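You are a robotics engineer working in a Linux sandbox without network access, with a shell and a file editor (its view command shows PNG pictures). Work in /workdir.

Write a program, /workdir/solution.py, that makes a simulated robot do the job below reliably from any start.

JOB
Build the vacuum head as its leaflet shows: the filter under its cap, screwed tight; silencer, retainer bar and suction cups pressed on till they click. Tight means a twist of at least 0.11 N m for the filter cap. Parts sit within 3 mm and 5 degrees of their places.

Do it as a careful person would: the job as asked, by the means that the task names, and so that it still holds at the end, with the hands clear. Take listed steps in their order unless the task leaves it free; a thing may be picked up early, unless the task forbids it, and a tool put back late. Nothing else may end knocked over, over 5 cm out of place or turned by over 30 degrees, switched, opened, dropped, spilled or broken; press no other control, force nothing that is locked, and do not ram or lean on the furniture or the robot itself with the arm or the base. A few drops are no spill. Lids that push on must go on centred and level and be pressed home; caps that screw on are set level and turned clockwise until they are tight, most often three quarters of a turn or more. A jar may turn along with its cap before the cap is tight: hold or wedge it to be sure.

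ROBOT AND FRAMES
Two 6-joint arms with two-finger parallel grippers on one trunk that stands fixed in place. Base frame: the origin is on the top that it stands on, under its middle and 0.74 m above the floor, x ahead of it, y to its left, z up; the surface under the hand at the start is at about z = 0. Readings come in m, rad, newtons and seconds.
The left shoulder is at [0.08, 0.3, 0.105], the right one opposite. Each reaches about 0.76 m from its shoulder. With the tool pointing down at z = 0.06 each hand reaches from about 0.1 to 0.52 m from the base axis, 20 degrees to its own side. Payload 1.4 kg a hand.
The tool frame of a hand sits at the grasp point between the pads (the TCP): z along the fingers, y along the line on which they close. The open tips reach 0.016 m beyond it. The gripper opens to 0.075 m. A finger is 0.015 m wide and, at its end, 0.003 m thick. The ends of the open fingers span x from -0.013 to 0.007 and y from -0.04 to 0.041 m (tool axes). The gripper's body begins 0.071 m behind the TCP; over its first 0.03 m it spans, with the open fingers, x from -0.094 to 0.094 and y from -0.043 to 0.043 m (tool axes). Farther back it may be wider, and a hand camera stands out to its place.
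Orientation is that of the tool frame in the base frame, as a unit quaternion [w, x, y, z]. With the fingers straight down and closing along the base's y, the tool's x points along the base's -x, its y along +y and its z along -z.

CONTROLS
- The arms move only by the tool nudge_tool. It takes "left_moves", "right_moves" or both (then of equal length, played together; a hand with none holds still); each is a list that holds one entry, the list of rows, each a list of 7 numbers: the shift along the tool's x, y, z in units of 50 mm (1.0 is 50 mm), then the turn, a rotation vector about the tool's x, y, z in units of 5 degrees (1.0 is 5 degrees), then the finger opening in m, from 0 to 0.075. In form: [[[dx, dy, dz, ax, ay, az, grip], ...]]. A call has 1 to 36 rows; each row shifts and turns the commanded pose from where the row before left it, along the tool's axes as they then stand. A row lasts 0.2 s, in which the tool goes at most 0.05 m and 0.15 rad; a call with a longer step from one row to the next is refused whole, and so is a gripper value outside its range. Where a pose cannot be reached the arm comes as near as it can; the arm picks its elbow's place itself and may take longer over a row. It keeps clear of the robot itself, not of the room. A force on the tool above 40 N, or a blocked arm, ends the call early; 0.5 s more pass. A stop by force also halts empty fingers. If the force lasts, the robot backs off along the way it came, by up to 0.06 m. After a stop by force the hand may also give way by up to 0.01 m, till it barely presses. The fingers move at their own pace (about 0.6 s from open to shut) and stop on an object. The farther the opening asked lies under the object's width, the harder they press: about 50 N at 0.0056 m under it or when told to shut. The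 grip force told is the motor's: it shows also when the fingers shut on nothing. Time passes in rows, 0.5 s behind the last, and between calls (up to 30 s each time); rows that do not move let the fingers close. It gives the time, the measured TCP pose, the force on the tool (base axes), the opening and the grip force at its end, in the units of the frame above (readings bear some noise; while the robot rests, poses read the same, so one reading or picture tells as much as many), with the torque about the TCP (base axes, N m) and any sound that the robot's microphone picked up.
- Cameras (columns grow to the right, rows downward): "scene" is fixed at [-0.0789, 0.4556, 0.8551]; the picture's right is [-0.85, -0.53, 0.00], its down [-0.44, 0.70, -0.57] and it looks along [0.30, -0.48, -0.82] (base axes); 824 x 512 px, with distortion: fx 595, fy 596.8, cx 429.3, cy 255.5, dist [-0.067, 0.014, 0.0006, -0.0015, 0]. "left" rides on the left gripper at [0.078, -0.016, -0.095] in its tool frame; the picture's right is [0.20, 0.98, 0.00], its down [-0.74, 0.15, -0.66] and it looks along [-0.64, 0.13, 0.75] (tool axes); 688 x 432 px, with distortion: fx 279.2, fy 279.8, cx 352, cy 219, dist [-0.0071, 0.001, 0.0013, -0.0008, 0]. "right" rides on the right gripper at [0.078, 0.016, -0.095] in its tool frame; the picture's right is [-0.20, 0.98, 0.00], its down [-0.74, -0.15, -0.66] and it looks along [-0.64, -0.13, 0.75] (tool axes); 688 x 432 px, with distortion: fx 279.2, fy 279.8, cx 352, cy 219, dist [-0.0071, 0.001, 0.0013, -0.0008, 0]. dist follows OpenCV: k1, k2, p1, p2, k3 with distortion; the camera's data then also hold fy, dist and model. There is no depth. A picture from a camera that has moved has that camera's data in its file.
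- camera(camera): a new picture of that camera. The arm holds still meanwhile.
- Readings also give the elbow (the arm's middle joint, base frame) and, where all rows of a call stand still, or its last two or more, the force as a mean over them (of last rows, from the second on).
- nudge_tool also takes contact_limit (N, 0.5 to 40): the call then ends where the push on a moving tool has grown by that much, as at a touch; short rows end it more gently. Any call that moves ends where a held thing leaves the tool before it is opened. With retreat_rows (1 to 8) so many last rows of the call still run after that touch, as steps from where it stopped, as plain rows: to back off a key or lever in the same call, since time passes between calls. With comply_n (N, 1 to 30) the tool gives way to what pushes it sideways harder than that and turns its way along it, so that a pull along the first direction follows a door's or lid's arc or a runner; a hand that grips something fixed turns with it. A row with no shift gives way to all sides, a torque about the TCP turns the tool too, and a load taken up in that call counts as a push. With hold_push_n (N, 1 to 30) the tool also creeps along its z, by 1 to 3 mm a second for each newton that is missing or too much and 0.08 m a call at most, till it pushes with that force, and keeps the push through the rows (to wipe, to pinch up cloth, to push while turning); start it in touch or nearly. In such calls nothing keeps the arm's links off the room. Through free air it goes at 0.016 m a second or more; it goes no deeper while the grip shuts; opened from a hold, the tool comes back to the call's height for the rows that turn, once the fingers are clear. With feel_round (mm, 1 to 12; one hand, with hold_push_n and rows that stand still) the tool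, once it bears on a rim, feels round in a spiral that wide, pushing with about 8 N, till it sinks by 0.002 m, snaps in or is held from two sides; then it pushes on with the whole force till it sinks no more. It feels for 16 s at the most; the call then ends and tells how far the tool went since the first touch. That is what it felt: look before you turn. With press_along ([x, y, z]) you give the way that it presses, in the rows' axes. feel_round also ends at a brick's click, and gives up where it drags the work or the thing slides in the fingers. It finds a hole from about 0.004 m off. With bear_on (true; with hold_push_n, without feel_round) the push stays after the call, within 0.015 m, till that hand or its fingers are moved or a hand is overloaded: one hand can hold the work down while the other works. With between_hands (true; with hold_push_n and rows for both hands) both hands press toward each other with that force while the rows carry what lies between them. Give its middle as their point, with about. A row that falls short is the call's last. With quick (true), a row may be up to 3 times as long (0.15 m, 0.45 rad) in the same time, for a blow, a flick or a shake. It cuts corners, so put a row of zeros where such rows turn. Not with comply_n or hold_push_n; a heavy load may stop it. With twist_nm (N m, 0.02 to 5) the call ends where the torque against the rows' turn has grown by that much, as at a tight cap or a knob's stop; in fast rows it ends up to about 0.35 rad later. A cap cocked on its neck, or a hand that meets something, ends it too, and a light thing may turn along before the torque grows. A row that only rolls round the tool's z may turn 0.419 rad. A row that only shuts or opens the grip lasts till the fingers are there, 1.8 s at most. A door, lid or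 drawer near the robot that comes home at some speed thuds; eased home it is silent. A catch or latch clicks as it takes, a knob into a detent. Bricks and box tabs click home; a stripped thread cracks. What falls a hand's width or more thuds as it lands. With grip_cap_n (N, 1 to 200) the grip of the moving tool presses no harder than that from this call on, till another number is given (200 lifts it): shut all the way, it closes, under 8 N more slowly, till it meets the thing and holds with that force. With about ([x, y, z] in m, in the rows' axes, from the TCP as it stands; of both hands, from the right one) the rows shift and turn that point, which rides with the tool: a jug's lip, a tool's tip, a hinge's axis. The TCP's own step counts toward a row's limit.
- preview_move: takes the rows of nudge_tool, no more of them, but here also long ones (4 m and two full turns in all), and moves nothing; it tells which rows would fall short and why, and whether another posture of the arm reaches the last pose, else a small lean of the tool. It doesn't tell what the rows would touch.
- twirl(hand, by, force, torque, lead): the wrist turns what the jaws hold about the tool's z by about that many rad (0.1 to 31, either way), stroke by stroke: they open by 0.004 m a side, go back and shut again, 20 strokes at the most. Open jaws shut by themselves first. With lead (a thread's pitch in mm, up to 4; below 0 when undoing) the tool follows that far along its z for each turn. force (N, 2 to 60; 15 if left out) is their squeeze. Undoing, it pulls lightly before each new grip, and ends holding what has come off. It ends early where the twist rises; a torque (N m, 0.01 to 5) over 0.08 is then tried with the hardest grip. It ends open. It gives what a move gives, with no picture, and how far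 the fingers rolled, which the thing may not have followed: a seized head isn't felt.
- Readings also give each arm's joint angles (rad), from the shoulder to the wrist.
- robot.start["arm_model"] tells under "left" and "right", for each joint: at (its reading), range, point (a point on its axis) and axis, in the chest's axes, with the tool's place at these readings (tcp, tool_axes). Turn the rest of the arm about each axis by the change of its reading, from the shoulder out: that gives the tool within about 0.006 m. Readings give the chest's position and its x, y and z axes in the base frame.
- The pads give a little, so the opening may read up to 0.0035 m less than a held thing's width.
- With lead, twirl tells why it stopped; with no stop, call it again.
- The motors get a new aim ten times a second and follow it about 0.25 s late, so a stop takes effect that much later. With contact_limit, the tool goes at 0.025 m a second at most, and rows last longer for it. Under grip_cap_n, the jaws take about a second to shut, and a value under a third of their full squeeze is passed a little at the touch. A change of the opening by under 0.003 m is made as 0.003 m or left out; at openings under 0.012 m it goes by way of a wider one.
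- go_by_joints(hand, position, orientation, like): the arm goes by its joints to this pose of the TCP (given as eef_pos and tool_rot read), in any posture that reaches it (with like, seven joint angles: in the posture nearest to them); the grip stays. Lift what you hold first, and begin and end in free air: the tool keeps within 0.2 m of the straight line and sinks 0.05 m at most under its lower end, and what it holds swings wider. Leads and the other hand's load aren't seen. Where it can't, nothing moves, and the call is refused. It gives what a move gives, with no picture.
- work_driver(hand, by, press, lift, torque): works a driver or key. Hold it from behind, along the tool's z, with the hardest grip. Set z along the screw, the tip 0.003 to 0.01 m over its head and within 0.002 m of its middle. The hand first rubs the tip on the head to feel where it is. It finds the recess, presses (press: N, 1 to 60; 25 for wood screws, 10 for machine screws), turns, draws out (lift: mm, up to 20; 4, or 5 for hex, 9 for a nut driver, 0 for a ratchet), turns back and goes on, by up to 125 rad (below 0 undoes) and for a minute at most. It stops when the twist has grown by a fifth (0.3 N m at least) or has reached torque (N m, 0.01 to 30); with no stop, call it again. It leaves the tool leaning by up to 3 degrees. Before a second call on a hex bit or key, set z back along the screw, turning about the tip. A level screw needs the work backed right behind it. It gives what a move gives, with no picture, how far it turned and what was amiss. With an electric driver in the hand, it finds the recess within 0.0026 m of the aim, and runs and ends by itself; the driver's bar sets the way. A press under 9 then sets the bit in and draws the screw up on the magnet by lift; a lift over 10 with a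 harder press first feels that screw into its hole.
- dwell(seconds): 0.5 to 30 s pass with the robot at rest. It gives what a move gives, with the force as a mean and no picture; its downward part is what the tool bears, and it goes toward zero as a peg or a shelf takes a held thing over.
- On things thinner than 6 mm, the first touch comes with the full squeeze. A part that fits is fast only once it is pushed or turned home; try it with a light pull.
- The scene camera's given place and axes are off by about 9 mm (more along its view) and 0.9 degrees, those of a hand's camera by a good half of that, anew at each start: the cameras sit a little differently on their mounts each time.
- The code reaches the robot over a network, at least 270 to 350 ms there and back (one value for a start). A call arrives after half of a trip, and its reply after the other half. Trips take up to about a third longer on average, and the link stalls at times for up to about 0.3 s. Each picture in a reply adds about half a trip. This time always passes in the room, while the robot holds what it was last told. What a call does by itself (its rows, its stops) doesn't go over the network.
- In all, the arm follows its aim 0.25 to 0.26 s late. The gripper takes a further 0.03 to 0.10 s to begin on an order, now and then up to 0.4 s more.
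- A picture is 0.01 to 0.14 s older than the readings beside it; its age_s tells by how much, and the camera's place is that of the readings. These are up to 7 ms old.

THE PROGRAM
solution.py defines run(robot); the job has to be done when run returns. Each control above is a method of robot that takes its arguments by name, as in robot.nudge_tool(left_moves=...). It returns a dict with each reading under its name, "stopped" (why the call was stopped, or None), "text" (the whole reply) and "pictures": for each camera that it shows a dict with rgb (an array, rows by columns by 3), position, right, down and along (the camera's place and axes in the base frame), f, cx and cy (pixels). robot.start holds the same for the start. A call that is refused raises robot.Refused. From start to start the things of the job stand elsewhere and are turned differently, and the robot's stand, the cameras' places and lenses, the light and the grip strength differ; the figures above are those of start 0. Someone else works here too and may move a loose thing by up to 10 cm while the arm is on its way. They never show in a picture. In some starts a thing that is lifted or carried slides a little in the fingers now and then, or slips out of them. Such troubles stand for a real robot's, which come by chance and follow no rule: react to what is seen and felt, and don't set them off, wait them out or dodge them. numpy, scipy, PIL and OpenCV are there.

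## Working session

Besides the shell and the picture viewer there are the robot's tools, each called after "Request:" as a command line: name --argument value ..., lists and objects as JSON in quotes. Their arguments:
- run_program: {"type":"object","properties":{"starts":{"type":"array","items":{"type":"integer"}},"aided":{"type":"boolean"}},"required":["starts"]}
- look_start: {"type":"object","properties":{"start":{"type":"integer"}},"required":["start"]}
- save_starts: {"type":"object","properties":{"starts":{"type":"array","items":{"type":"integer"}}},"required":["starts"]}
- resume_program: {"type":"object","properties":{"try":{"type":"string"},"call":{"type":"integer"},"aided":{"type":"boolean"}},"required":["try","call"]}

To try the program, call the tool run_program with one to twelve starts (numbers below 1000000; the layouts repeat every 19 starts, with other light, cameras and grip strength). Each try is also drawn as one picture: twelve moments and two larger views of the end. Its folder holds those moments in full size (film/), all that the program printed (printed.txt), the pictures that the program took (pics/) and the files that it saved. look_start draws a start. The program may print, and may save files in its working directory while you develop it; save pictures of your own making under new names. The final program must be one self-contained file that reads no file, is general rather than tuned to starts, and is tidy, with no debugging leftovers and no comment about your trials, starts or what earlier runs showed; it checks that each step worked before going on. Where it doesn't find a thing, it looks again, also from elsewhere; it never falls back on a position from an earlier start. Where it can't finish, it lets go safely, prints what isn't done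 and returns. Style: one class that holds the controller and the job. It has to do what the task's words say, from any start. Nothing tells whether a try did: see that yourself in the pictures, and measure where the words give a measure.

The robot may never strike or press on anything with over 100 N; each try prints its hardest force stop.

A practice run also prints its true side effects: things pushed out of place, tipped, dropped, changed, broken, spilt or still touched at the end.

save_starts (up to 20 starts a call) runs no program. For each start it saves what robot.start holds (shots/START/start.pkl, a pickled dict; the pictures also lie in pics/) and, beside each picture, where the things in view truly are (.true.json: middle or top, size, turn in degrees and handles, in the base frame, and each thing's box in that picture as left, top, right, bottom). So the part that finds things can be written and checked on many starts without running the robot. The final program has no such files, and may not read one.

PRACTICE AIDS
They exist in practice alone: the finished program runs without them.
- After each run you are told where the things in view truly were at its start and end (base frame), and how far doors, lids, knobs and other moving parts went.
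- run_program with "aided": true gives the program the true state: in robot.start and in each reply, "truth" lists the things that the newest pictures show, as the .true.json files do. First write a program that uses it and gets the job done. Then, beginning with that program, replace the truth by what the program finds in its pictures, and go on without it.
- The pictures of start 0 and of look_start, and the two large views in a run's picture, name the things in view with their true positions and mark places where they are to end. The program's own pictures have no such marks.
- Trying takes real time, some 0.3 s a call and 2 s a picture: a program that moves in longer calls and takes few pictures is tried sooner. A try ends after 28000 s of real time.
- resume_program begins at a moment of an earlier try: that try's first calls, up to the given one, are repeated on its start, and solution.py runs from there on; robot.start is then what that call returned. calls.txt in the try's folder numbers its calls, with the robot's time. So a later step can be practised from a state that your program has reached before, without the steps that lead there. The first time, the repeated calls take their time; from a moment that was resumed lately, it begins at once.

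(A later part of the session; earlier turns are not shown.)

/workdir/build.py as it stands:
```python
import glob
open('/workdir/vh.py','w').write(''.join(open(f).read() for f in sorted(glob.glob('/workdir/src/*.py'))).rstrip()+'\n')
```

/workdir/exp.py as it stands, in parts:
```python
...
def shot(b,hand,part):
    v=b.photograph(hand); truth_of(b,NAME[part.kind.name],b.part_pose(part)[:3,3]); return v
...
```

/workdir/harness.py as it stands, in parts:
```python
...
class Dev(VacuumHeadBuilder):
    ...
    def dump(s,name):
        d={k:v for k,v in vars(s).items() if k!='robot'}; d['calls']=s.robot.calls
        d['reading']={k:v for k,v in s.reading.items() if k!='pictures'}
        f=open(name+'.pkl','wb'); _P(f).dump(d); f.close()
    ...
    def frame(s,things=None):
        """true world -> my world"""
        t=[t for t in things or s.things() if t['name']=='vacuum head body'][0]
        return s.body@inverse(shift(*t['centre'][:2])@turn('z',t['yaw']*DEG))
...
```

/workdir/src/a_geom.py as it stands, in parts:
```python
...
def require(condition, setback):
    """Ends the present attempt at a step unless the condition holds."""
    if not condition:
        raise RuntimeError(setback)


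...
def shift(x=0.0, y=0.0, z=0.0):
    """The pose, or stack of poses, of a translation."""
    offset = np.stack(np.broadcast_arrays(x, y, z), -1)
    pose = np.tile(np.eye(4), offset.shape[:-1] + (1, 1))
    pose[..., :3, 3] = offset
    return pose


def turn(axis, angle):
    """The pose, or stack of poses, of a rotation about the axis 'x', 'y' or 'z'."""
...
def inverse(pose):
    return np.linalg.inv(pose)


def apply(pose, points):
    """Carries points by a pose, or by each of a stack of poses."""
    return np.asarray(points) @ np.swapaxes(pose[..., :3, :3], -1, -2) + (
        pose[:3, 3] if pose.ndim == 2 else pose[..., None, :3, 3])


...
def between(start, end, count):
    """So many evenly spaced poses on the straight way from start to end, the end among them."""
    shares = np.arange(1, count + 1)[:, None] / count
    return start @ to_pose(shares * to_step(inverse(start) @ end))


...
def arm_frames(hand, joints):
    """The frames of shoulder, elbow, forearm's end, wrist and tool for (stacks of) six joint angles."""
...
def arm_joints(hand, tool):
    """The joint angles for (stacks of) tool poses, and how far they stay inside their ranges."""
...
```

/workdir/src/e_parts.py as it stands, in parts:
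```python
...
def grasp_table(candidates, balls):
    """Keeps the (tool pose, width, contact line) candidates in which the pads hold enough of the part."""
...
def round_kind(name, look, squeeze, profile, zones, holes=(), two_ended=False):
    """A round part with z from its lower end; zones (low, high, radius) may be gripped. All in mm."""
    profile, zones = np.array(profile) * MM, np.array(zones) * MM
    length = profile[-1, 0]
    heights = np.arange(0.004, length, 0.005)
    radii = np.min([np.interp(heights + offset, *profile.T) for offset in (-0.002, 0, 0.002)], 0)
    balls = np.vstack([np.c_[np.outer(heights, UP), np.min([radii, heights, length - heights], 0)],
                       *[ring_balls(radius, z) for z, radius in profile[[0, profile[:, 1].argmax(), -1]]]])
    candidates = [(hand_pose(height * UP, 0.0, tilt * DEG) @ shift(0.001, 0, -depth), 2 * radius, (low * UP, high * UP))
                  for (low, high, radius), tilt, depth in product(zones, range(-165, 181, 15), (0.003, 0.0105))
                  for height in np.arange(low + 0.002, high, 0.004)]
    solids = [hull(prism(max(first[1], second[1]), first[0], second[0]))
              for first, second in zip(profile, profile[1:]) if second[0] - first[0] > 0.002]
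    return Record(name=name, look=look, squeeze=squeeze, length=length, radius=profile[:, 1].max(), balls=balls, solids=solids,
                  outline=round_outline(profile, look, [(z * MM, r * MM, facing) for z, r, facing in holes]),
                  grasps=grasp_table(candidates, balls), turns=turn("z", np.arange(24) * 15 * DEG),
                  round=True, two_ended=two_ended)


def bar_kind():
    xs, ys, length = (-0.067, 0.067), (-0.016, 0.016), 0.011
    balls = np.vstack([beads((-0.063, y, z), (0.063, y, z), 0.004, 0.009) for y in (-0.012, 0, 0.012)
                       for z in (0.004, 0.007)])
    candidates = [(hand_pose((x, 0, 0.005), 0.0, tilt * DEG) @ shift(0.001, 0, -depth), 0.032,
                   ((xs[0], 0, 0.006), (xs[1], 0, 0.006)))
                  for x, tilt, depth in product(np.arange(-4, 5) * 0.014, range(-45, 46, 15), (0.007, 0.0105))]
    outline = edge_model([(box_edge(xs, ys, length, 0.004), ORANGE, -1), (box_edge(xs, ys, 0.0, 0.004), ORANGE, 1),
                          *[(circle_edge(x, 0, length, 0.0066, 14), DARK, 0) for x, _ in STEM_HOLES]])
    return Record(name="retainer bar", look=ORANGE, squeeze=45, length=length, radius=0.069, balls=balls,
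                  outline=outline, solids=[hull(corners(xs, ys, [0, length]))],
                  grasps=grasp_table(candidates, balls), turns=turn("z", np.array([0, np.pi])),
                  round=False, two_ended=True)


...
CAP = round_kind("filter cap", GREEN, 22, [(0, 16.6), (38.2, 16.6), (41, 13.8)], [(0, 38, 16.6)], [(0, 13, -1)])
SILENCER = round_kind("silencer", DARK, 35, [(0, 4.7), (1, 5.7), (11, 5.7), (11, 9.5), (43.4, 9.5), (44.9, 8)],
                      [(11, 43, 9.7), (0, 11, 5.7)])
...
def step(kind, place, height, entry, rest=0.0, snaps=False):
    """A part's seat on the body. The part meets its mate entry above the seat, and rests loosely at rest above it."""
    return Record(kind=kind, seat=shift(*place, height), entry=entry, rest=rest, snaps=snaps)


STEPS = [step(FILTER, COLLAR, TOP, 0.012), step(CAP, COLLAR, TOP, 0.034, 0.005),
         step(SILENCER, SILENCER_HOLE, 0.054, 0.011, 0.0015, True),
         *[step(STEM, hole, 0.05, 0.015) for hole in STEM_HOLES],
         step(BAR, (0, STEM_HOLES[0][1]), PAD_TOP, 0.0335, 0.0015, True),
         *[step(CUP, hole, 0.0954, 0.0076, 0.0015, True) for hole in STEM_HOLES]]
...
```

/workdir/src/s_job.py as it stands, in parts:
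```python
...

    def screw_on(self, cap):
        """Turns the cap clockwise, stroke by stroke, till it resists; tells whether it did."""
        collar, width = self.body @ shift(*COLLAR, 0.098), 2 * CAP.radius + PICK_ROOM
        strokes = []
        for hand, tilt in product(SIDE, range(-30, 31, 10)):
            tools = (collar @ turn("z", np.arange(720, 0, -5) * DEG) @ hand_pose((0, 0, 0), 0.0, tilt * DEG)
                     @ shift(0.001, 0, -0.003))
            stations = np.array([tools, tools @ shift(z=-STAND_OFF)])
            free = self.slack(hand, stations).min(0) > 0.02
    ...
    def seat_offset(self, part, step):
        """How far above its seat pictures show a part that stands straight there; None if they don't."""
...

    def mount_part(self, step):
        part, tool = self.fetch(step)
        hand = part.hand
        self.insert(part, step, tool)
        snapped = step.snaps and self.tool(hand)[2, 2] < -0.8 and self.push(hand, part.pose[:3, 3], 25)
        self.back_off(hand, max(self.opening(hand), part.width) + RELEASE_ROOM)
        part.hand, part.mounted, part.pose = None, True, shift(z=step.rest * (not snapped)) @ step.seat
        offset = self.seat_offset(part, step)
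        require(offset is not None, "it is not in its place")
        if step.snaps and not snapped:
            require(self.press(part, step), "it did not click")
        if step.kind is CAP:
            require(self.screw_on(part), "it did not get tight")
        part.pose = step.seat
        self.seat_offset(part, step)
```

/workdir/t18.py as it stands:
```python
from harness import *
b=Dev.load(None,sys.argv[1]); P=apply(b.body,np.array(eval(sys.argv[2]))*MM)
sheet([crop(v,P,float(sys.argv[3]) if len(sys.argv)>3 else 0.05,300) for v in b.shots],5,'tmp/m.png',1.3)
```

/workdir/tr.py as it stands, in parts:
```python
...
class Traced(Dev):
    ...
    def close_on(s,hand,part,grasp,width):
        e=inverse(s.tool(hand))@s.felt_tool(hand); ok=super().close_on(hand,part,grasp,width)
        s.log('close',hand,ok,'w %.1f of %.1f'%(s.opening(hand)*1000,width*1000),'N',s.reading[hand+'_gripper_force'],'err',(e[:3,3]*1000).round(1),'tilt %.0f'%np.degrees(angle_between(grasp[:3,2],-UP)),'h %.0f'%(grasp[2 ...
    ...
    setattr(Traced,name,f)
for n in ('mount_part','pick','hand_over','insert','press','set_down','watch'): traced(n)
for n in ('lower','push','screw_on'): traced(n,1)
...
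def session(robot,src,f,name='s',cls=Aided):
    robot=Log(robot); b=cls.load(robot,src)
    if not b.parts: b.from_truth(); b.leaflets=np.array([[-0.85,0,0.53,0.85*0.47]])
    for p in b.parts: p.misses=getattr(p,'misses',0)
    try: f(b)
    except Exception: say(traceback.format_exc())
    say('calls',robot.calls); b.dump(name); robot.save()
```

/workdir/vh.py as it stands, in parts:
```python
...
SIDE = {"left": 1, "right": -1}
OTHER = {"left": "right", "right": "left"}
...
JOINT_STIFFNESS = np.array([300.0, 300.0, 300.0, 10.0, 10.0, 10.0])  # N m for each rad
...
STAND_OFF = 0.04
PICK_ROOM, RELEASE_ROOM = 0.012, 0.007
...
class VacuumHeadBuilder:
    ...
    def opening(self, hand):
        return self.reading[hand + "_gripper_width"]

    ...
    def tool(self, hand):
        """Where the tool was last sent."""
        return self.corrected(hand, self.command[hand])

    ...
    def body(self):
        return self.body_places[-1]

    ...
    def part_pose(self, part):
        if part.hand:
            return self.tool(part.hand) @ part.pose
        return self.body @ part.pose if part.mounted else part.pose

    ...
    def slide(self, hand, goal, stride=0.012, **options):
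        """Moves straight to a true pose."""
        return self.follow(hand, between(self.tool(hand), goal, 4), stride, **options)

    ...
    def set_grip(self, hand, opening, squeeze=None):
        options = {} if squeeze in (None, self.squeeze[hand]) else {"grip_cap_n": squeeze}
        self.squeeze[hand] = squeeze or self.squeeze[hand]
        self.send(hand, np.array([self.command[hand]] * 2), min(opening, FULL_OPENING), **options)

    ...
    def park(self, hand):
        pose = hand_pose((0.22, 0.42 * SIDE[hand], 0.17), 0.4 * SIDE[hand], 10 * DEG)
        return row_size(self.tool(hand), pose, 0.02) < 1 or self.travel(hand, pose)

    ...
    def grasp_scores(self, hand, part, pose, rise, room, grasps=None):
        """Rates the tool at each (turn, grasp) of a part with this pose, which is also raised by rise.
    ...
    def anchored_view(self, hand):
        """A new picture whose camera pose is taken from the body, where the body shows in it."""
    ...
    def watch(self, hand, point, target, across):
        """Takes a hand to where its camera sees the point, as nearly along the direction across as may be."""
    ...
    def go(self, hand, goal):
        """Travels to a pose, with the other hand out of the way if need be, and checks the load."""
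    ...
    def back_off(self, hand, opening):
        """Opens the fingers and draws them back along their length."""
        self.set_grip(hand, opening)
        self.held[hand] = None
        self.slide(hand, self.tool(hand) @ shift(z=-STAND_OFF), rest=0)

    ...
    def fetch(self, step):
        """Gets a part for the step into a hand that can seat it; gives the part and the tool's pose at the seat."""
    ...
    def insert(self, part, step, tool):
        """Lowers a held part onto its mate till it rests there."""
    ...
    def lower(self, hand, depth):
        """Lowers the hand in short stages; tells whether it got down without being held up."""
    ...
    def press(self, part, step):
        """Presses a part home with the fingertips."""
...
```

```bash
cd /workdir; cat runs/018_start0/out.txt
```

```text
#256 t526 cpu1 lower right 0.0135
  #257 lag [ 0.3 -0.8 -0.8] z 94.8 F [-0.5 -0.5  0.2] Tz 0.02 w 0.0185
  #258 lag [ 0.4 -1.6  0.9] z 91.9 F [-0.3 -0.2  0.7] Tz 0.01 w 0.0185
  #259 lag [ 0.6 -1.7  0.3] z 86.9 F [ 0.3 -0.   0.6] Tz -0.01 w 0.0185
seat offset 0.0013 q ['q0.83/117', 'q0.82/118', 'q0.53/142'] true [39.9 31.3 78. ] tilt 0
#263 t535 cpu1 press silencer silencer
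  #268 t551 cpu1 push left A(3,) 32
    #269 lag [1.3 2.2 3.9] z 116.4 F [-0.4  0.2  6.1] Tz 0.0 w 0.0
    #270 lag [2.2 1.1 5.4] z 115.9 F [0.6 0.3 9.1] Tz 0.04 w 0.0
    #271 lag [3.2 0.3 6.7] z 115.1 F [-0.3  0.6 11. ] Tz 0.02 w 0.0
    #272 lag [ 4.2 -1.6  8.1] z 114.6 F [ 1.2 -0.5 16.7] Tz -0.01 w 0.0
    #273 lag [ 5.9 -2.4  9.4] z 114.0 F [ 0.6 -0.1 17.6] Tz 0.01 w 0.0
    #274 lag [ 7.  -3.9 10.8] z 113.6 F [ 0.6 -0.2 21.7] Tz 0.03 w 0.0
    #275 lag [ 7.8 -4.8 11.7] z 112.6 F [ 0.3 -0.6 23.1] Tz 0.01 w 0.0
    #276 lag [ 8.3 -6.  12.8] z 111.9 F [ 1.5 -1.4 25. ] Tz 0.01 w 0.0
    #277 lag [10.2 -6.2 13. ] z 110.4 F [ 1.1 -1.3 26.4] Tz 0.01 w 0.0
    #278 lag [11.1 -7.9 13.3] z 108.9 F [ 1.3 -1.7 26.8] Tz 0.05 w 0.0
    #279 lag [12.3 -8.8 13.7] z 107.6 F [ 1.8 -2.1 29.2] Tz -0.02 w 0.0
    #280 lag [ 13.6 -10.5  15. ] z 107.3 F [ 1.6 -1.6 30.3] Tz 0.04 w 0.0
    #281 lag [ 15.3 -11.2  16.1] z 106.8 F [ 2.2 -2.5 34.2] Tz 0.03 w 0.0
    #282 lag [0.7 2.2 2.6] z 117.8 F [-0.9  1.   0.5] Tz 0.01 w 0.0
    -> False
  -> False
seat offset 0.0028 q ['q0.98/60', 'q1.00/60', 'q0.34/71'] true [40.  30.4 78. ] tilt 0
#284 t576 cpu1 mount_part stem
  #284 t576 cpu7 pick stem left T[ 1 -1 39] 0.0120
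    close left True w 10.7 of 12.0 N 30.1 err [-0.1 -1.1 -2.8] tilt 0 h 39 q0.98/62
  #291 t599 cpu7 insert stem stem T[262 -17  89]
    #295 t613 cpu7 watch right A(3,) stem A(3,)
    held 2 [False, True] d [ 1.2 -0.1  2.1] ang 1.8 q0.94/90 at [-41.2 -30.4 101.7] true [-41.9 -31.6 101. ] tilt 3
    lined 4 False miss [ 0.1  0.6 -0.8] at [-42.  -30.5  94.7] true [-42.9 -31.7  94. ] tilt 1
    #305 t631 cpu8 lower left 0.0182
      #306 lag [-0.3  2.   1.1] z 105.5 F [ 0.5 -0.7  0.7] Tz 0.01 w 0.0107
      #307 lag [0.2 2.2 1.6] z 101.5 F [ 0.  -0.1  0. ] Tz -0.03 w 0.0107
      #308 lag [-0.1  2.3  1.3] z 96.6 F [-0.  -0.1  0.6] Tz 0.0 w 0.0107
      #309 lag [-0.1  2.   1.5] z 92.3 F [-0.1  0.1  0.1] Tz 0.04 w 0.0107
  seat offset 0.0006 q ['q0.86/132', 'q0.86/132', 'q0.56/136'] true [-41.9 -31.6  76. ] tilt 0
  seat offset 0.0006 q ['q0.83/132', 'q0.83/132', 'q0.41/142'] true [-41.9 -31.6  76. ] tilt 0
#315 t642 cpu8 mount_part stem
  #315 t642 cpu13 pick stem left T[ 0  1 39] 0.0120
    close left True w 10.7 of 12.0 N 33.8 err [ 1.8  0.7 -1.2] tilt 0 h 39 q0.97/61
  #323 t669 cpu14 insert stem stem T[288 -20  89]
    #326 t678 cpu14 watch right A(3,) stem A(3,)
    held 2 [True, True] d [-1.3 -0.2  0.7] ang 0.3 q0.85/85 at [-14.2 -31.1 102.6] true [-13.9 -30.6 102. ] tilt 2
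    lined 3 True miss [-0.2 -0.   0.2] at [-14.1 -31.   95.7] true [-13.9 -30.6  95. ] tilt 3
    #334 t693 cpu14 lower left 0.0192
      #335 lag [-0.8  1.4  0.1] z 104.6 F [ 0.5 -0.6  0.7] Tz 0.02 w 0.0107
      #336 lag [-1.   1.4  0.9] z 100.5 F [-0.1 -0.3  0. ] Tz 0.01 w 0.0107
      #337 lag [-0.9  1.1  0.5] z 95.3 F [ 0.1 -0.3  0.2] Tz 0.03 w 0.0107
      #338 lag [-0.3  1.5  0.6] z 90.6 F [ 0.1 -0.4  0. ] Tz -0.01 w 0.0107
  seat offset -0.0025 q ['q0.77/108', 'q0.74/109', 'q0.38/138'] true [-13.9 -30.6  76. ] tilt 0
  seat offset -0.0020 q ['q0.74/108', 'q0.77/109', 'q0.37/138'] true [-13.9 -30.6  76. ] tilt 0
#344 t704 cpu15 mount_part stem
  #344 t704 cpu17 pick stem left T[-2  1 39] 0.0120
    close left True w 10.7 of 12.0 N 29.5 err [-0.3  2.2 -0.9] tilt 15 h 39 q0.93/84
  #352 t728 cpu17 insert stem stem T[315 -21  89]
    #355 t733 cpu17 watch right A(3,) stem A(3,)
    held 2 [False, True] d [1.  0.1 0.6] ang 0.6 q0.88/106 at [ 13.3 -30.7 102.8] true [ 12.4 -31.9 102. ] tilt 1
    lined 1 False miss [-0.1 -0.4  1. ] at [ 14.  -31.3  96.4] true [ 13.4 -31.8  96. ] tilt 0
    #359 t741 cpu17 lower left 0.0200
      #360 lag [-0.5  0.4  0.9] z 104.2 F [ 0.7 -0.2  0.9] Tz 0.02 w 0.0107
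      #361 lag [0.  0.6 0.7] z 99.0 F [0.1 0.  0.2] Tz 0.0 w 0.0107
      #362 lag [0.1 0.7 0.9] z 94.2 F [ 0.2 -0.3  0.5] Tz 0.0 w 0.0107
      #363 lag [0.2 0.6 0.9] z 89.2 F [-0.2 -0.2  0.4] Tz -0.01 w 0.0107
  seat offset -0.0002 q ['q0.92/131', 'q0.92/131', 'q0.39/137'] true [ 14.4 -31.7  76. ] tilt 0
  seat offset -0.0002 q ['q0.92/131', 'q0.92/131', 'q0.37/138'] true [ 14.4 -31.7  76. ] tilt 0
#369 t752 cpu18 mount_part stem
  #369 t752 cpu19 pick stem left T[-2  0 39] 0.0120
    close left True w 10.7 of 12.0 N 29.5 err [-1.9 -0.5 -0.9] tilt 15 h 39 q0.94/84
  #377 t773 cpu19 insert stem stem T[343 -24  89]
    #380 t779 cpu20 watch right A(3,) stem A(3,)
    held 2 [False, True] d [ 2.8 -0.2  0.1] ang 0.2 q0.82/111 at [ 39.5 -32.1 102.6] true [ 39.6 -32.  101. ] tilt 1
    lined 2 False miss [ 0.1  0.1 -0.7] at [ 42.  -30.9  94.7] true [ 42.5 -31.7  93. ] tilt 1
    #386 t790 cpu20 lower left 0.0183
      #387 lag [-0.3  0.5 -0.1] z 103.5 F [ 0.4 -1.2  0.1] Tz 0.01 w 0.0107
      #388 lag [-0.   0.4  0.1] z 99.1 F [ 0.9 -1.  -0. ] Tz -0.01 w 0.0107
      #389 lag [0.1 0.5 0.4] z 94.9 F [ 0.6 -1.1 -0. ] Tz -0.01 w 0.0107
      #390 lag [0.1 0.9 0.6] z 90.5 F [ 1.1 -1.5  2. ] Tz 0.02 w 0.0107
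  seat offset -0.0005 q ['q0.86/121', 'q0.84/130', 'q0.24/140'] true [ 42.5 -31.7  76. ] tilt 0
  seat offset 0.0000 q ['q0.85/121', 'q0.86/130', 'q0.20/137'] true [ 42.5 -31.7  76. ] tilt 0
#396 t801 cpu20 mount_part retainer bar
  #396 t801 cpu21 pick retainer bar left T[-57   0  16] 0.0320
    close left True w 31.4 of 32.0 N 49.8 err [-0.3  2.  -1.7] tilt 0 h 16 q1.00/105
  #404 t822 cpu21 insert retainer bar retainer bar T[246 -16  85]
    #407 t828 cpu21 watch right A(3,) retainer bar A(3,)
    held 2 [True, True] d [ 0.  -1.2  1.6] ang 0.6 q0.78/209 at [ -0.7 -34.3 119.6] true [ -0.4 -34.2 119. ] tilt 1
    lined 3 True miss [ 0.  -0.3  0.1] at [  0.1 -31.3 112.6] true [  0.3 -31.1 112. ] tilt 0
    #415 t843 cpu21 lower left 0.0361
      #416 lag [-0.3 -0.3 -0.2] z 120.8 F [ 0.  -0.3 -0.4] Tz 0.0 w 0.0314
      #417 lag [-0.5 -0.3 -0.1] z 116.4 F [-0.4  0.1 -0.3] Tz 0.0 w 0.0314
      #418 lag [-0.5  0.3 -0.8] z 111.1 F [-0.2  0.2 -0.5] Tz -0.02 w 0.0314
      #419 lag [-0.   0.1 -0.9] z 106.6 F [ 0.6 -0.7 -0.3] Tz 0.0 w 0.0314
      #420 lag [-0.5  0.  -0.5] z 102.4 F [ 0.6 -0.3 -0.1] Tz -0.01 w 0.0314
      #421 lag [-0.1  0.4 -1.3] z 97.1 F [ 0.8 -1.  -0. ] Tz 0.06 w 0.0314
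      #422 lag [-0.   0.6 -1.2] z 92.7 F [ 0.5 -0.6 -0.1] Tz -0.01 w 0.0314
      #423 lag [-0.5  0.5 -0.3] z 89.1 F [ 0.8 -1.6  2.6] Tz -0.03 w 0.0314
  #423 t858 cpu21 push left A(3,) 25
    #424 lag [ 1.5 -1.7  1.2] z 88.4 F [-0.3  0.   4.2] Tz -0.04 w 0.0314
    #425 lag [ 2.3 -3.3  2.5] z 88.1 F [ 1.2 -2.2  9.5] Tz -0.12 w 0.0314
    #426 lag [ 3.5 -5.2  3. ] z 87.0 F [ 0.6 -1.  10. ] Tz -0.13 w 0.0314
    #427 lag [ 5.1 -6.9  3.9] z 86.4 F [ 1.5 -0.7 13.8] Tz -0.1 w 0.0314
    #428 lag [ 6.3 -9.2  5. ] z 86.1 F [ 3.7 -3.2 18.7] Tz -0.19 w 0.0314
    #429 lag [  7.7 -11.5   6.1] z 85.8 F [ 2.3 -0.8 18.2] Tz -0.16 w 0.0314
    #430 lag [  8.2 -12.5   6.3] z 84.6 F [ 3.3 -2.3 19.8] Tz -0.18 w 0.0314
    #431 lag [  9.5 -14.4   7.1] z 84.1 F [ 4.5 -3.  22.9] Tz -0.21 w 0.0314
    #432 lag [ 11.2 -16.4   8.4] z 84.1 F [ 6.4 -5.1 26.7] Tz -0.31 w 0.0314
    #433 lag [-1.8 -0.8 -0.4] z 89.0 F [ 0.5 -0.7  2.1] Tz -0.01 w 0.0314
    -> False
  seat offset 0.0015 q ['q0.94/176', 'q0.93/176', 'q0.92/176', 'q0.37/209', 'q0.18/214', 'q0.15/243', 'q0.14/237'] true [  0.3 -31.1  77. ] tilt 0
  #437 t879 cpu21 press retainer bar retainer bar
    #442 t892 cpu22 push left A(3,) 32
      #443 lag [ 0.8 -3.3  3.1] z 98.7 F [-0.7  0.1  6.5] Tz 0.02 w 0.0204
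      #444 lag [ 1.1 -5.3  4.6] z 98.0 F [ 0.6 -0.8 11.1] Tz -0.06 w 0.0204
      #445 lag [ 2.2 -7.   6.2] z 97.5 F [-0.4  0.4 11.7] Tz -0.04 w 0.0204
      #446 lag [ 3.1 -8.6  7.6] z 96.9 F [ 0.1 -0.1 15.7] Tz 0.0 w 0.0204
      #447 lag [  3.8 -10.3   8.8] z 96.1 F [ 0.6 -1.6 19.6] Tz -0.06 w 0.0204
      #448 !! ['heard: snap'] None
      #448 lag [  4.3 -12.4   9.8] z 95.1 F [ 0.6 -2.  20.9] Tz 0.02 w 0.0204
      #449 lag [-1.  -1.7 -0.4] z 98.1 F [-0.8  2.6  0. ] Tz 0.0 w 0.0204
  seat offset 0.0007 q ['q1.00/58', 'q1.00/58', 'q1.00/58', 'q0.14/70', 'q0.19/78', 'q0.13/78', 'q0.19/77'] true [  0.3 -31.1  75. ] tilt 0
calls 451
```

```bash
cd /workdir; cat > solution.py <<'EOF'
import sys; sys.path.insert(0,'/workdir')
from tr import *
def f(b):
    h='right'; p=b.held[h]; p.width=0.0194
    b.send(h,np.array([b.command[h]]*2)); b.lower(h,0.0135)
    b.back_off(h,p.width+RELEASE_ROOM); p.hand,p.mounted,p.pose=None,True,STEPS[2].seat
    old=b.push
    def push(hand,tip,most):
        T=inverse(b.body)@b.tool(hand); say(T, 'tip',apply(T,tip))
        b.watch(OTHER[hand],apply(b.body,[0.04,0.031,0.1]),p,b.tool(hand)[:3,1]); shot(b,OTHER[hand],p); shot(b,hand,p)
        osend=b.send
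        def send(*a,**k):
            r=osend(*a,**k); shot(b,OTHER[hand],p); return r
        b.send=send; r=old(hand,tip,most); del b.send; return r
    b.push=push
    b.press(p,STEPS[2]); del b.push
def run(robot): session(robot,'015_start0/s',f)
EOF
```

```text
(no output)
```

Request:
resume_program --try "015_start0" --call 255 --aided true

```text
start 0: the program ran to its end; ended at 587 s after 42 calls; force stops 0; side effects: none; picture: runs/019_start0/film.png
truly, at the start (base frame, m): vacuum head body middle [0.314, 0.008, 0.039], turned -6.0 degrees; cup stem middle [0.156, 0.168, 0.027], turned -162.0 degrees; cup stem middle [0.264, 0.373, 0.027], turned -146.0 degrees; cup stem middle [0.209, 0.141, 0.027], turned 53.0 degrees; air filter middle [0.166, -0.107, 0.017], turned 59.0 degrees; retainer bar middle [0.275, 0.26, 0.02], turned -90.0 degrees; suction cup middle [0.246, -0.334, 0.012], turned 97.0 degrees; suction cup middle [0.293, -0.102, 0.012], turned -73.0 degrees; suction cup middle [0.221, -0.22, 0.02], turned -141.0 degrees; suction cup middle [0.274, -0.203, 0.02], turned 91.0 degrees; filter cap middle [0.321, -0.252, 0.022], turned -3.0 degrees; silencer middle [0.354, -0.19, 0.01], turned -161.0 degrees; stem board middle [0.24, 0.26, 0.013], turned -90.0 degrees; box leaflet middle [0.571, -0.412, 0.133], turned -90.0 degrees; cup board middle [0.24, -0.22, 0.01], turned -90.0 degrees; backup pack leaflet middle [0.571, 0.452, 0.133], turned -90.0 degrees
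truly, at the end (base frame, m): vacuum head body middle [0.314, 0.008, 0.039], turned -6.0 degrees; cup stem middle [0.156, 0.168, 0.027], turned -162.0 degrees; cup stem middle [0.264, 0.373, 0.027], turned -146.0 degrees; cup stem middle [0.33, 0.185, 0.027], turned 172.0 degrees; cup stem middle [0.209, 0.141, 0.027], turned 53.0 degrees; retainer bar middle [0.275, 0.26, 0.02], turned -90.0 degrees; suction cup middle [0.246, -0.334, 0.012], turned 97.0 degrees; suction cup middle [0.293, -0.102, 0.012], turned -73.0 degrees; suction cup middle [0.221, -0.22, 0.02], turned -141.0 degrees; suction cup middle [0.274, -0.203, 0.02], turned 91.0 degrees; filter cap middle [0.282, 0.043, 0.086], turned -59.0 degrees; silencer middle [0.358, 0.035, 0.078], turned 37.0 degrees; vacuum head leaflet middle [0.571, 0.02, 0.133], turned -90.0 degrees; cup board middle [0.24, -0.22, 0.01], turned -90.0 degrees; stem board middle [0.24, 0.26, 0.013], turned -90.0 degrees
```

```bash
cd /workdir; cut -c1-150 runs/019_start0/out.txt; python3 t18.py 019_start0/s "[40,31,95]" 0.04
```

```text
#256 t526 cpu1 lower right 0.0135
  #257 lag [ 0.4 -1.4 -0.7] z 94.9 F [-0.2 -0.5  0.5] Tz 0.01 w 0.0185
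  #258 lag [ 0.3 -1.3  2.6] z 93.6 F [-3.6 -5.8  7.5] Tz 0.02 w 0.0185
  -> False
#260 t533 cpu1 press silencer silencer
[[-0.7002  0.7037  0.1203  0.0373]
 [ 0.6929  0.7105 -0.123   0.0335]
 [-0.1721 -0.0028 -0.9851  0.1154]
 [ 0.      0.      0.      1.    ]] tip [0.0399 0.0309 0.0998]
  #265 t548 cpu1 watch right A(3,) silencer A(3,)
   truth silencer [39.9 31.3 78. ] {'centre': [0.357, 0.035, 0.078], 'yaw': 37.0, 'tilt': 3, 'foot_top_z': [0.055, 0.101]}
   truth silencer [39.9 31.3 78. ] {'centre': [0.357, 0.035, 0.078], 'yaw': 37.0, 'tilt': 3, 'foot_top_z': [0.055, 0.101]}
  #268 t553 cpu1 push left A(3,) 32
    #269 lag [1.1 2.  3.7] z 116.4 F [-0.6  0.5  6.1] Tz -0.02 w 0.0
   truth silencer [39.9 31.3 78. ] {'centre': [0.357, 0.035, 0.078], 'yaw': 37.0, 'tilt': 4, 'foot_top_z': [0.055, 0.101]}
    #271 lag [1.5 1.  5. ] z 115.7 F [0.2 0.  9.1] Tz 0.04 w 0.0
   truth silencer [38.8 32.2 78. ] {'centre': [0.356, 0.036, 0.078], 'yaw': 37.0, 'tilt': 6, 'foot_top_z': [0.054, 0.101]}
    #273 lag [ 2.6 -0.1  6.4] z 115.1 F [-0.2  0.2 11.3] Tz 0.02 w 0.0
   truth silencer [38.8 32.2 78. ] {'centre': [0.356, 0.036, 0.078], 'yaw': 37.0, 'tilt': 6, 'foot_top_z': [0.054, 0.101]}
    #275 lag [ 3.7 -2.   7.6] z 114.4 F [ 0.1  0.2 15.6] Tz -0.02 w 0.0
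   truth silencer [38.8 32.2 78. ] {'centre': [0.356, 0.036, 0.078], 'yaw': 37.0, 'tilt': 7, 'foot_top_z': [0.054, 0.101]}
    #277 lag [ 4.7 -3.4  9.2] z 114.1 F [ 0.7 -0.4 18.6] Tz 0.0 w 0.0
   truth silencer [38.8 32.2 78. ] {'centre': [0.356, 0.036, 0.078], 'yaw': 37.0, 'tilt': 7, 'foot_top_z': [0.054, 0.101]}
    #279 lag [ 6.2 -4.1 10.3] z 113.3 F [ 0.8 -1.  21.8] Tz 0.0 w 0.0
   truth silencer [38.8 32.2 78. ] {'centre': [0.356, 0.036, 0.078], 'yaw': 37.0, 'tilt': 7, 'foot_top_z': [0.054, 0.101]}
    #281 lag [ 6.5 -4.6 11.1] z 112.2 F [ 1.2 -1.2 23.2] Tz -0.01 w 0.0
   truth silencer [38.8 32.2 78. ] {'centre': [0.356, 0.036, 0.078], 'yaw': 37.0, 'tilt': 7, 'foot_top_z': [0.054, 0.101]}
    #283 lag [ 7.4 -5.9 12.2] z 111.6 F [ 1.  -1.1 25.9] Tz 0.0 w 0.0
   truth silencer [38.8 32.2 78. ] {'centre': [0.356, 0.036, 0.078], 'yaw': 37.0, 'tilt': 7, 'foot_top_z': [0.054, 0.101]}
    #285 lag [ 8.6 -7.4 12.9] z 110.6 F [ 1.5 -1.4 27.3] Tz -0.03 w 0.0
   truth silencer [38.8 32.2 78. ] {'centre': [0.356, 0.036, 0.078], 'yaw': 37.0, 'tilt': 7, 'foot_top_z': [0.054, 0.101]}
    #287 lag [ 9.6 -8.2 13.4] z 109.3 F [ 1.7 -1.9 28.4] Tz -0.02 w 0.0
   truth silencer [38.8 32.2 78. ] {'centre': [0.356, 0.036, 0.078], 'yaw': 38.0, 'tilt': 8, 'foot_top_z': [0.054, 0.101]}
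    #289 lag [10.8 -9.3 13.5] z 107.7 F [ 1.6 -1.8 28.6] Tz -0.01 w 0.0
   truth silencer [38.8 32.2 78. ] {'centre': [0.356, 0.036, 0.078], 'yaw': 38.0, 'tilt': 8, 'foot_top_z': [0.054, 0.101]}
    #291 lag [ 12.2 -10.6  14.8] z 107.3 F [ 2.4 -2.6 32. ] Tz 0.04 w 0.0
   truth silencer [38.8 32.2 78. ] {'centre': [0.356, 0.036, 0.078], 'yaw': 38.0, 'tilt': 8, 'foot_top_z': [0.054, 0.101]}
    #293 lag [ 13.5 -12.3  16. ] z 106.9 F [ 2.8 -2.8 34.6] Tz -0.01 w 0.0
   truth silencer [38.8 32.2 78. ] {'centre': [0.356, 0.036, 0.078], 'yaw': 38.0, 'tilt': 8, 'foot_top_z': [0.054, 0.101]}
    #295 lag [-0.3  1.4  2.3] z 117.7 F [-2.1  0.5  0.6] Tz -0.01 w 0.0
   truth silencer [39.9 31.3 78. ] {'centre': [0.357, 0.035, 0.078], 'yaw': 38.0, 'tilt': 1, 'foot_top_z': [0.055, 0.101]}
    -> False
  -> False
calls 297
```

View /workdir/tmp/m.png

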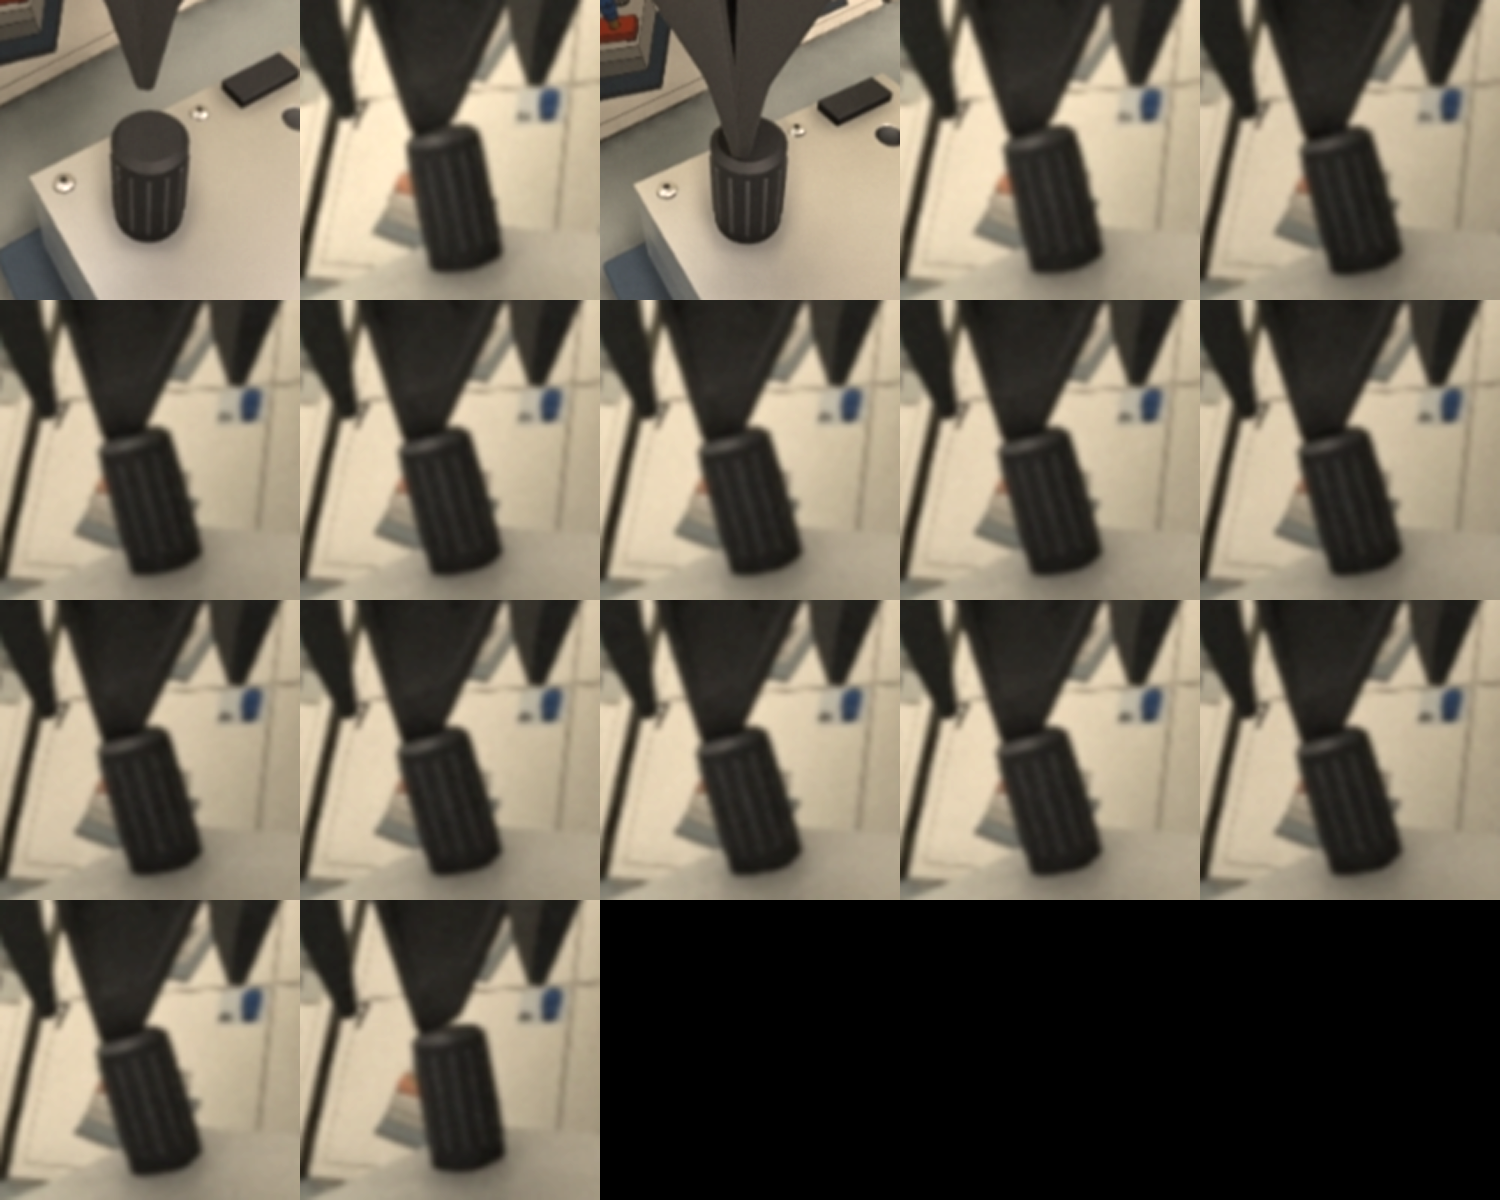

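```bash
cd /workdir
python3 - <<'EOF'
def sub(path,a,b):
    s=open(path).read(); assert s.count(a)==1,(path,a,s.count(a)); open(path,'w').write(s.replace(a,b))
s=open('src/s_job.py').read()
i=s.index('    def push('); j=s.index('    def screw_on')
s=s[:i]+'''    def push(self, part):
        """Pushes a held part straight down, harder and harder, till it snaps home; tells whether it did."""
        hand, snaps = part.hand, self.snaps
        self.set_grip(hand, 0.0, part.kind.press_squeeze)
        start = self.command[hand]
        joints = arm_joints(hand, start)[0]
        nudged = arm_frames(hand, joints + 1e-5 * np.eye(6))[-1]
        lever = (nudged @ part.pose - start @ part.pose)[:, 2, 3] / 1e-5
        for force in range(6, 50, 4):
            target = arm_frames(hand, joints - force * lever / JOINT_STIFFNESS)[-1]
            stopped = self.send(hand, np.array([*between(self.command[hand], target, 2), target, target]))
            if stopped or self.snaps > snaps or self.force(hand)[2] > 30:
                break
        self.send(hand, between(self.command[hand], start, 8))
        return self.snaps > snaps

    def regrip(self, part):
        """Takes a fresh hold, from above, of a part that rests on its mate."""
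        pose, grasps = self.part_pose(part), part.kind.grasps
        choices = [(hand, *self.grasp_scores(hand, part, pose, 0.0, RELEASE_ROOM)) for hand in SIDE]
        choices = [(hand, tools, scores - 3 * tools[..., 2, 2] + self.random.uniform(0, 0.3, scores.shape))
                   for hand, tools, scores in choices]
        hand, tools, scores = max(choices, key=lambda choice: choice[2].max())
        require(np.isfinite(scores.max()), "no hand can take hold of it")
        best = np.unravel_index(scores.argmax(), scores.shape)
        tool, width = tools[best], grasps.widths[best[1]]
        self.park(OTHER[hand])
        self.set_grip(hand, width + RELEASE_ROOM)
        self.go(hand, tool @ shift(z=-STAND_OFF))
        error = shift(*(self.tool(hand) - self.anchored_view(hand).tool)[:3, 3])
        blocked = self.slide(hand, error @ tool, 0.006, contact_limit=6)
        if blocked or not self.close_on(hand, part, inverse(pose) @ tool, width):
            self.back_off(hand, width + RELEASE_ROOM)
            require(False, "the fingers did not get hold of it")

    def let_go(self, part, pose):
        """Leaves a held part at this pose on the body."""
        self.back_off(part.hand, max(self.opening(part.hand), part.width) + RELEASE_ROOM)
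        part.hand, part.mounted, part.pose = None, True, pose

'''+s[j:]
i=s.index('    def mount_part')
s=s[:i]+'''    def mount_part(self, step):
        part, tool = self.fetch(step)
        self.insert(part, step, tool)
        snapped = step.snaps and self.push(part)
        self.let_go(part, shift(z=step.rest * (not snapped)) @ step.seat)
        offset = self.seat_offset(part, step)
        require(offset is not None, "it is not in its place")
        if step.snaps and not snapped:
            self.regrip(part)
            snapped = self.push(part)
            self.let_go(part, shift(z=step.rest * (not snapped)) @ step.seat)
            self.seat_offset(part, step)
        if step.kind is CAP:
            require(self.screw_on(part), "it did not get tight")
            self.seat_offset(part, step)
        part.pose = step.seat
'''
open('src/s_job.py','w').write(s)
sub('src/e_parts.py','look=look, squeeze=squeeze, length','look=look, squeeze=squeeze, press_squeeze=squeeze * 1.5, length')
sub('src/e_parts.py','squeeze=45,','squeeze=45, press_squeeze=60,')
sub('src/e_parts.py','''    return Record(name="retainer bar"''','''    grasps = grasp_table(candidates, balls)
    grasps.overlaps -= 0.5 * np.abs(apply(grasps.poses, [[0, 0, 0.009]])[:, 0, 0])
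    return Record(name="retainer bar"''')
sub('src/e_parts.py','grasps=grasp_table(candidates, balls), turns=turn("z", np.array([0, np.pi]))','grasps=grasps, turns=turn("z", np.array([0, np.pi]))')
sub('tr.py',"'press','set_down'","'regrip','set_down'")
EOF
python3 build.py
cat > solution.py <<'EOF'
import sys; sys.path.insert(0,'/workdir')
from tr import *
def f(b):
    p=[p for p in b.parts if p.kind is SILENCER][0]; st=STEPS[2]; p.pose=shift(z=st.rest)@st.seat
    b.regrip(p); b.push(p); b.let_go(p,st.seat); b.seat_offset(p,st)
    for k,st in enumerate(STEPS[8:]):
        b.mount_part(st); b.dump('s%d'%(k+8))
def run(robot): session(robot,'018_start0/s',f)
EOF
```

```text
(no output)
```

Request:
resume_program --try "018_start0" --call 451 --aided true

```text
start 0: the program ran to its end; ended at 952 s after 18 calls; force stops 0; side effects: none; picture: runs/020_start0/film.png
truly, at the start (base frame, m): vacuum head body middle [0.314, 0.008, 0.039], turned -6.0 degrees; cup stem middle [0.156, 0.168, 0.027], turned -162.0 degrees; cup stem middle [0.264, 0.373, 0.027], turned -146.0 degrees; cup stem middle [0.209, 0.141, 0.027], turned 53.0 degrees; air filter middle [0.166, -0.107, 0.017], turned 59.0 degrees; retainer bar middle [0.275, 0.26, 0.02], turned -90.0 degrees; suction cup middle [0.246, -0.334, 0.012], turned 97.0 degrees; suction cup middle [0.293, -0.102, 0.012], turned -73.0 degrees; suction cup middle [0.221, -0.22, 0.02], turned -141.0 degrees; suction cup middle [0.274, -0.203, 0.02], turned 91.0 degrees; filter cap middle [0.321, -0.252, 0.022], turned -3.0 degrees; silencer middle [0.354, -0.19, 0.01], turned -161.0 degrees; stem board middle [0.24, 0.26, 0.013], turned -90.0 degrees; box leaflet middle [0.571, -0.412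, 0.133], turned -90.0 degrees; cup board middle [0.24, -0.22, 0.01], turned -90.0 degrees; backup pack leaflet middle [0.571, 0.452, 0.133], turned -90.0 degrees
truly, at the end (base frame, m): vacuum head body middle [0.314, 0.008, 0.039], turned -6.0 degrees; cup stem middle [0.297, -0.021, 0.076], turned -33.0 degrees; cup stem middle [0.269, -0.019, 0.076], turned -91.0 degrees; cup stem middle [0.353, -0.027, 0.076], turned 153.0 degrees; cup stem middle [0.325, -0.024, 0.076], turned 46.0 degrees; retainer bar middle [0.311, -0.023, 0.075], turned -5.0 degrees; suction cup middle [0.246, -0.334, 0.012], turned 97.0 degrees; suction cup middle [0.293, -0.102, 0.012], turned -73.0 degrees; suction cup middle [0.221, -0.22, 0.02], turned -141.0 degrees; suction cup middle [0.235, -0.295, 0.02], turned 110.0 degrees; filter cap middle [0.282, 0.043, 0.086], turned -59.0 degrees; silencer middle [0.357, 0.034, 0.077], turned 37.0 degrees; cup board middle [0.24, -0.22, 0.01], turned -90.0 degrees; yellow t-shirt middle [0.265, 0.519, 0.011], its own corners (two of the hem, then the upper outer ends) [[0.385, 0.543, 0.013], [0.383, 0.478, 0.009], [0.297, 0.449, 0.009], [0.298, 0.592, 0.011]], the middle of its top edge [0.39, 0.522, 0.008], 27% lying open; stem board middle [0.24, 0.26, 0.013], turned -90.0 degrees; teal t-shirt middle [0.315, -0.481, 0.011], its own corners (two of the hem, then the upper outer ends) [[0.435, -0.457, 0.013], [0.433, -0.522, 0.009], [0.347, -0.551, 0.009], [0.348, -0.408, 0.011]], the middle of its top edge [0.44, -0.478, 0.008], 28% lying open
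```

```bash
cd /workdir; cut -c1-170 runs/020_start0/out.txt
```

```text
#451 t906 cpu1 regrip silencer
  close left True w 18.9 of 19.4 N 29.8 err [-0.2 -0.7  1.7] tilt 0 h 32 
#456 t921 cpu2 push silencer
  #457 lag [-0.4  0.  -1.3] z 86.6 F [-0.3  0.   0.2] Tz -0.04 w 0.0189
  #458 lag [ 4.4 -0.6  2.4] z 85.1 F [-0.5  0.4  3.2] Tz 0.01 w 0.0189
  #459 lag [ 7.5 -1.3  5.4] z 84.7 F [ 1.  -1.   9.1] Tz 0.02 w 0.0189
  #460 lag [11.4 -1.8  7.7] z 83.8 F [ 0.6 -0.9 12.9] Tz 0.0 w 0.0189
  #461 !! ['heard: snap'] None
  #461 lag [15.4 -2.   9.4] z 82.4 F [-0.1 -0.4 13.8] Tz 0.03 w 0.0189
  #462 lag [-0.5 -0.4 -2.4] z 85.4 F [-1.6  0.   0. ] Tz -0.02 w 0.0189
seat offset 0.0022 q ['q0.92/61', 'q0.97/61', 'q0.83/59'] true [40.  30.4 77. ] tilt 0
#465 t934 cpu2 mount_part suction cup
  #465 t934 cpu4 pick suction cup right T[ 0  0 24] 0.0208
    SETBACK it is no longer there
  SETBACK it is no longer there
Traceback (most recent call last):
  File "/workdir/tr.py", line 67, in session
    try: f(b)
         ~^^^
  File "solution.py", line 7, in f
    b.mount_part(st); b.dump('s%d'%(k+8))
    ~~~~~~~~~~~~^^^^
  File "/workdir/tr.py", line 52, in f
    r=getattr(super(Traced,s),name)(*a,**k)
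  File "/workdir/vh.py", line 1476, in mount_part
    part, tool = self.fetch(step)
                 ~~~~~~~~~~^^^^^^
  File "/workdir/vh.py", line 1345, in fetch
    self.pick(*choice)
    ~~~~~~~~~^^^^^^^^^
  File "/workdir/tr.py", line 52, in f
    r=getattr(super(Traced,s),name)(*a,**k)
  File "/workdir/vh.py", line 1278, in pick
    require(False, "it is no longer there")
    ~~~~~~~^^^^^^^^^^^^^^^^^^^^^^^^^^^^^^^^
  File "/workdir/vh.py", line 25, in require
    raise RuntimeError(setback)
RuntimeError: it is no longer there

calls 469
```

```bash
cd /workdir; cat > solution.py <<'EOF'
import sys; sys.path.insert(0,'/workdir')
from tr import *
def f(b):
    b.parts.append(Record(kind=CUP,pose=b.frame()@shift(0.235,-0.295,0.008),hand=None,mounted=False,misses=0))
    for k,st in enumerate(STEPS[8:]):
        b.mount_part(st); b.dump('s%d'%(k+8))
    for h in SIDE: b.park(h)
def run(robot): session(robot,'020_start0/s',f)
EOF
```

```text
(no output)
```

Request:
resume_program --try "020_start0" --call 469 --aided true

```text
start 0: the program ran to its end; ended at 1253 s after 167 calls; force stops 0; side effects: head cup is still touched; picture: runs/021_start0/film.png
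truly, at the start (base frame, m): vacuum head body middle [0.314, 0.008, 0.039], turned -6.0 degrees; cup stem middle [0.156, 0.168, 0.027], turned -162.0 degrees; cup stem middle [0.264, 0.373, 0.027], turned -146.0 degrees; cup stem middle [0.209, 0.141, 0.027], turned 53.0 degrees; air filter middle [0.166, -0.107, 0.017], turned 59.0 degrees; retainer bar middle [0.275, 0.26, 0.02], turned -90.0 degrees; suction cup middle [0.246, -0.334, 0.012], turned 97.0 degrees; suction cup middle [0.293, -0.102, 0.012], turned -73.0 degrees; suction cup middle [0.221, -0.22, 0.02], turned -141.0 degrees; suction cup middle [0.274, -0.203, 0.02], turned 91.0 degrees; filter cap middle [0.321, -0.252, 0.022], turned -3.0 degrees; silencer middle [0.354, -0.19, 0.01], turned -161.0 degrees; stem board middle [0.24, 0.26, 0.013], turned -90.0 degrees; box leaflet middle [0.571, -0.412, 0.133], turned -90.0 degrees; cup board middle [0.24, -0.22, 0.01], turned -90.0 degrees; backup pack leaflet middle [0.571, 0.452, 0.133], turned -90.0 degrees
truly, at the end (base frame, m): vacuum head body middle [0.314, 0.008, 0.039], turned -6.0 degrees; cup stem middle [0.297, -0.021, 0.076], turned -32.0 degrees; cup stem middle [0.269, -0.019, 0.076], turned -91.0 degrees; cup stem middle [0.353, -0.027, 0.076], turned 153.0 degrees; cup stem middle [0.325, -0.025, 0.076], turned 46.0 degrees; retainer bar middle [0.311, -0.023, 0.075], turned -5.0 degrees; suction cup middle [0.352, -0.028, 0.119], turned -160.0 degrees; suction cup middle [0.297, -0.021, 0.107], turned -173.0 degrees; suction cup middle [0.325, -0.025, 0.107], turned 153.0 degrees; suction cup middle [0.269, -0.019, 0.107], turned 42.0 degrees; filter cap middle [0.282, 0.043, 0.086], turned -59.0 degrees; silencer middle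 [0.357, 0.034, 0.077], turned 37.0 degrees; vacuum head leaflet middle [0.571, 0.02, 0.133], turned -90.0 degrees; stem board middle [0.24, 0.26, 0.013], turned -90.0 degrees; cup board middle [0.24, -0.22, 0.01], turned -90.0 degrees; box leaflet middle [0.571, -0.412, 0.133], turned -90.0 degrees
```

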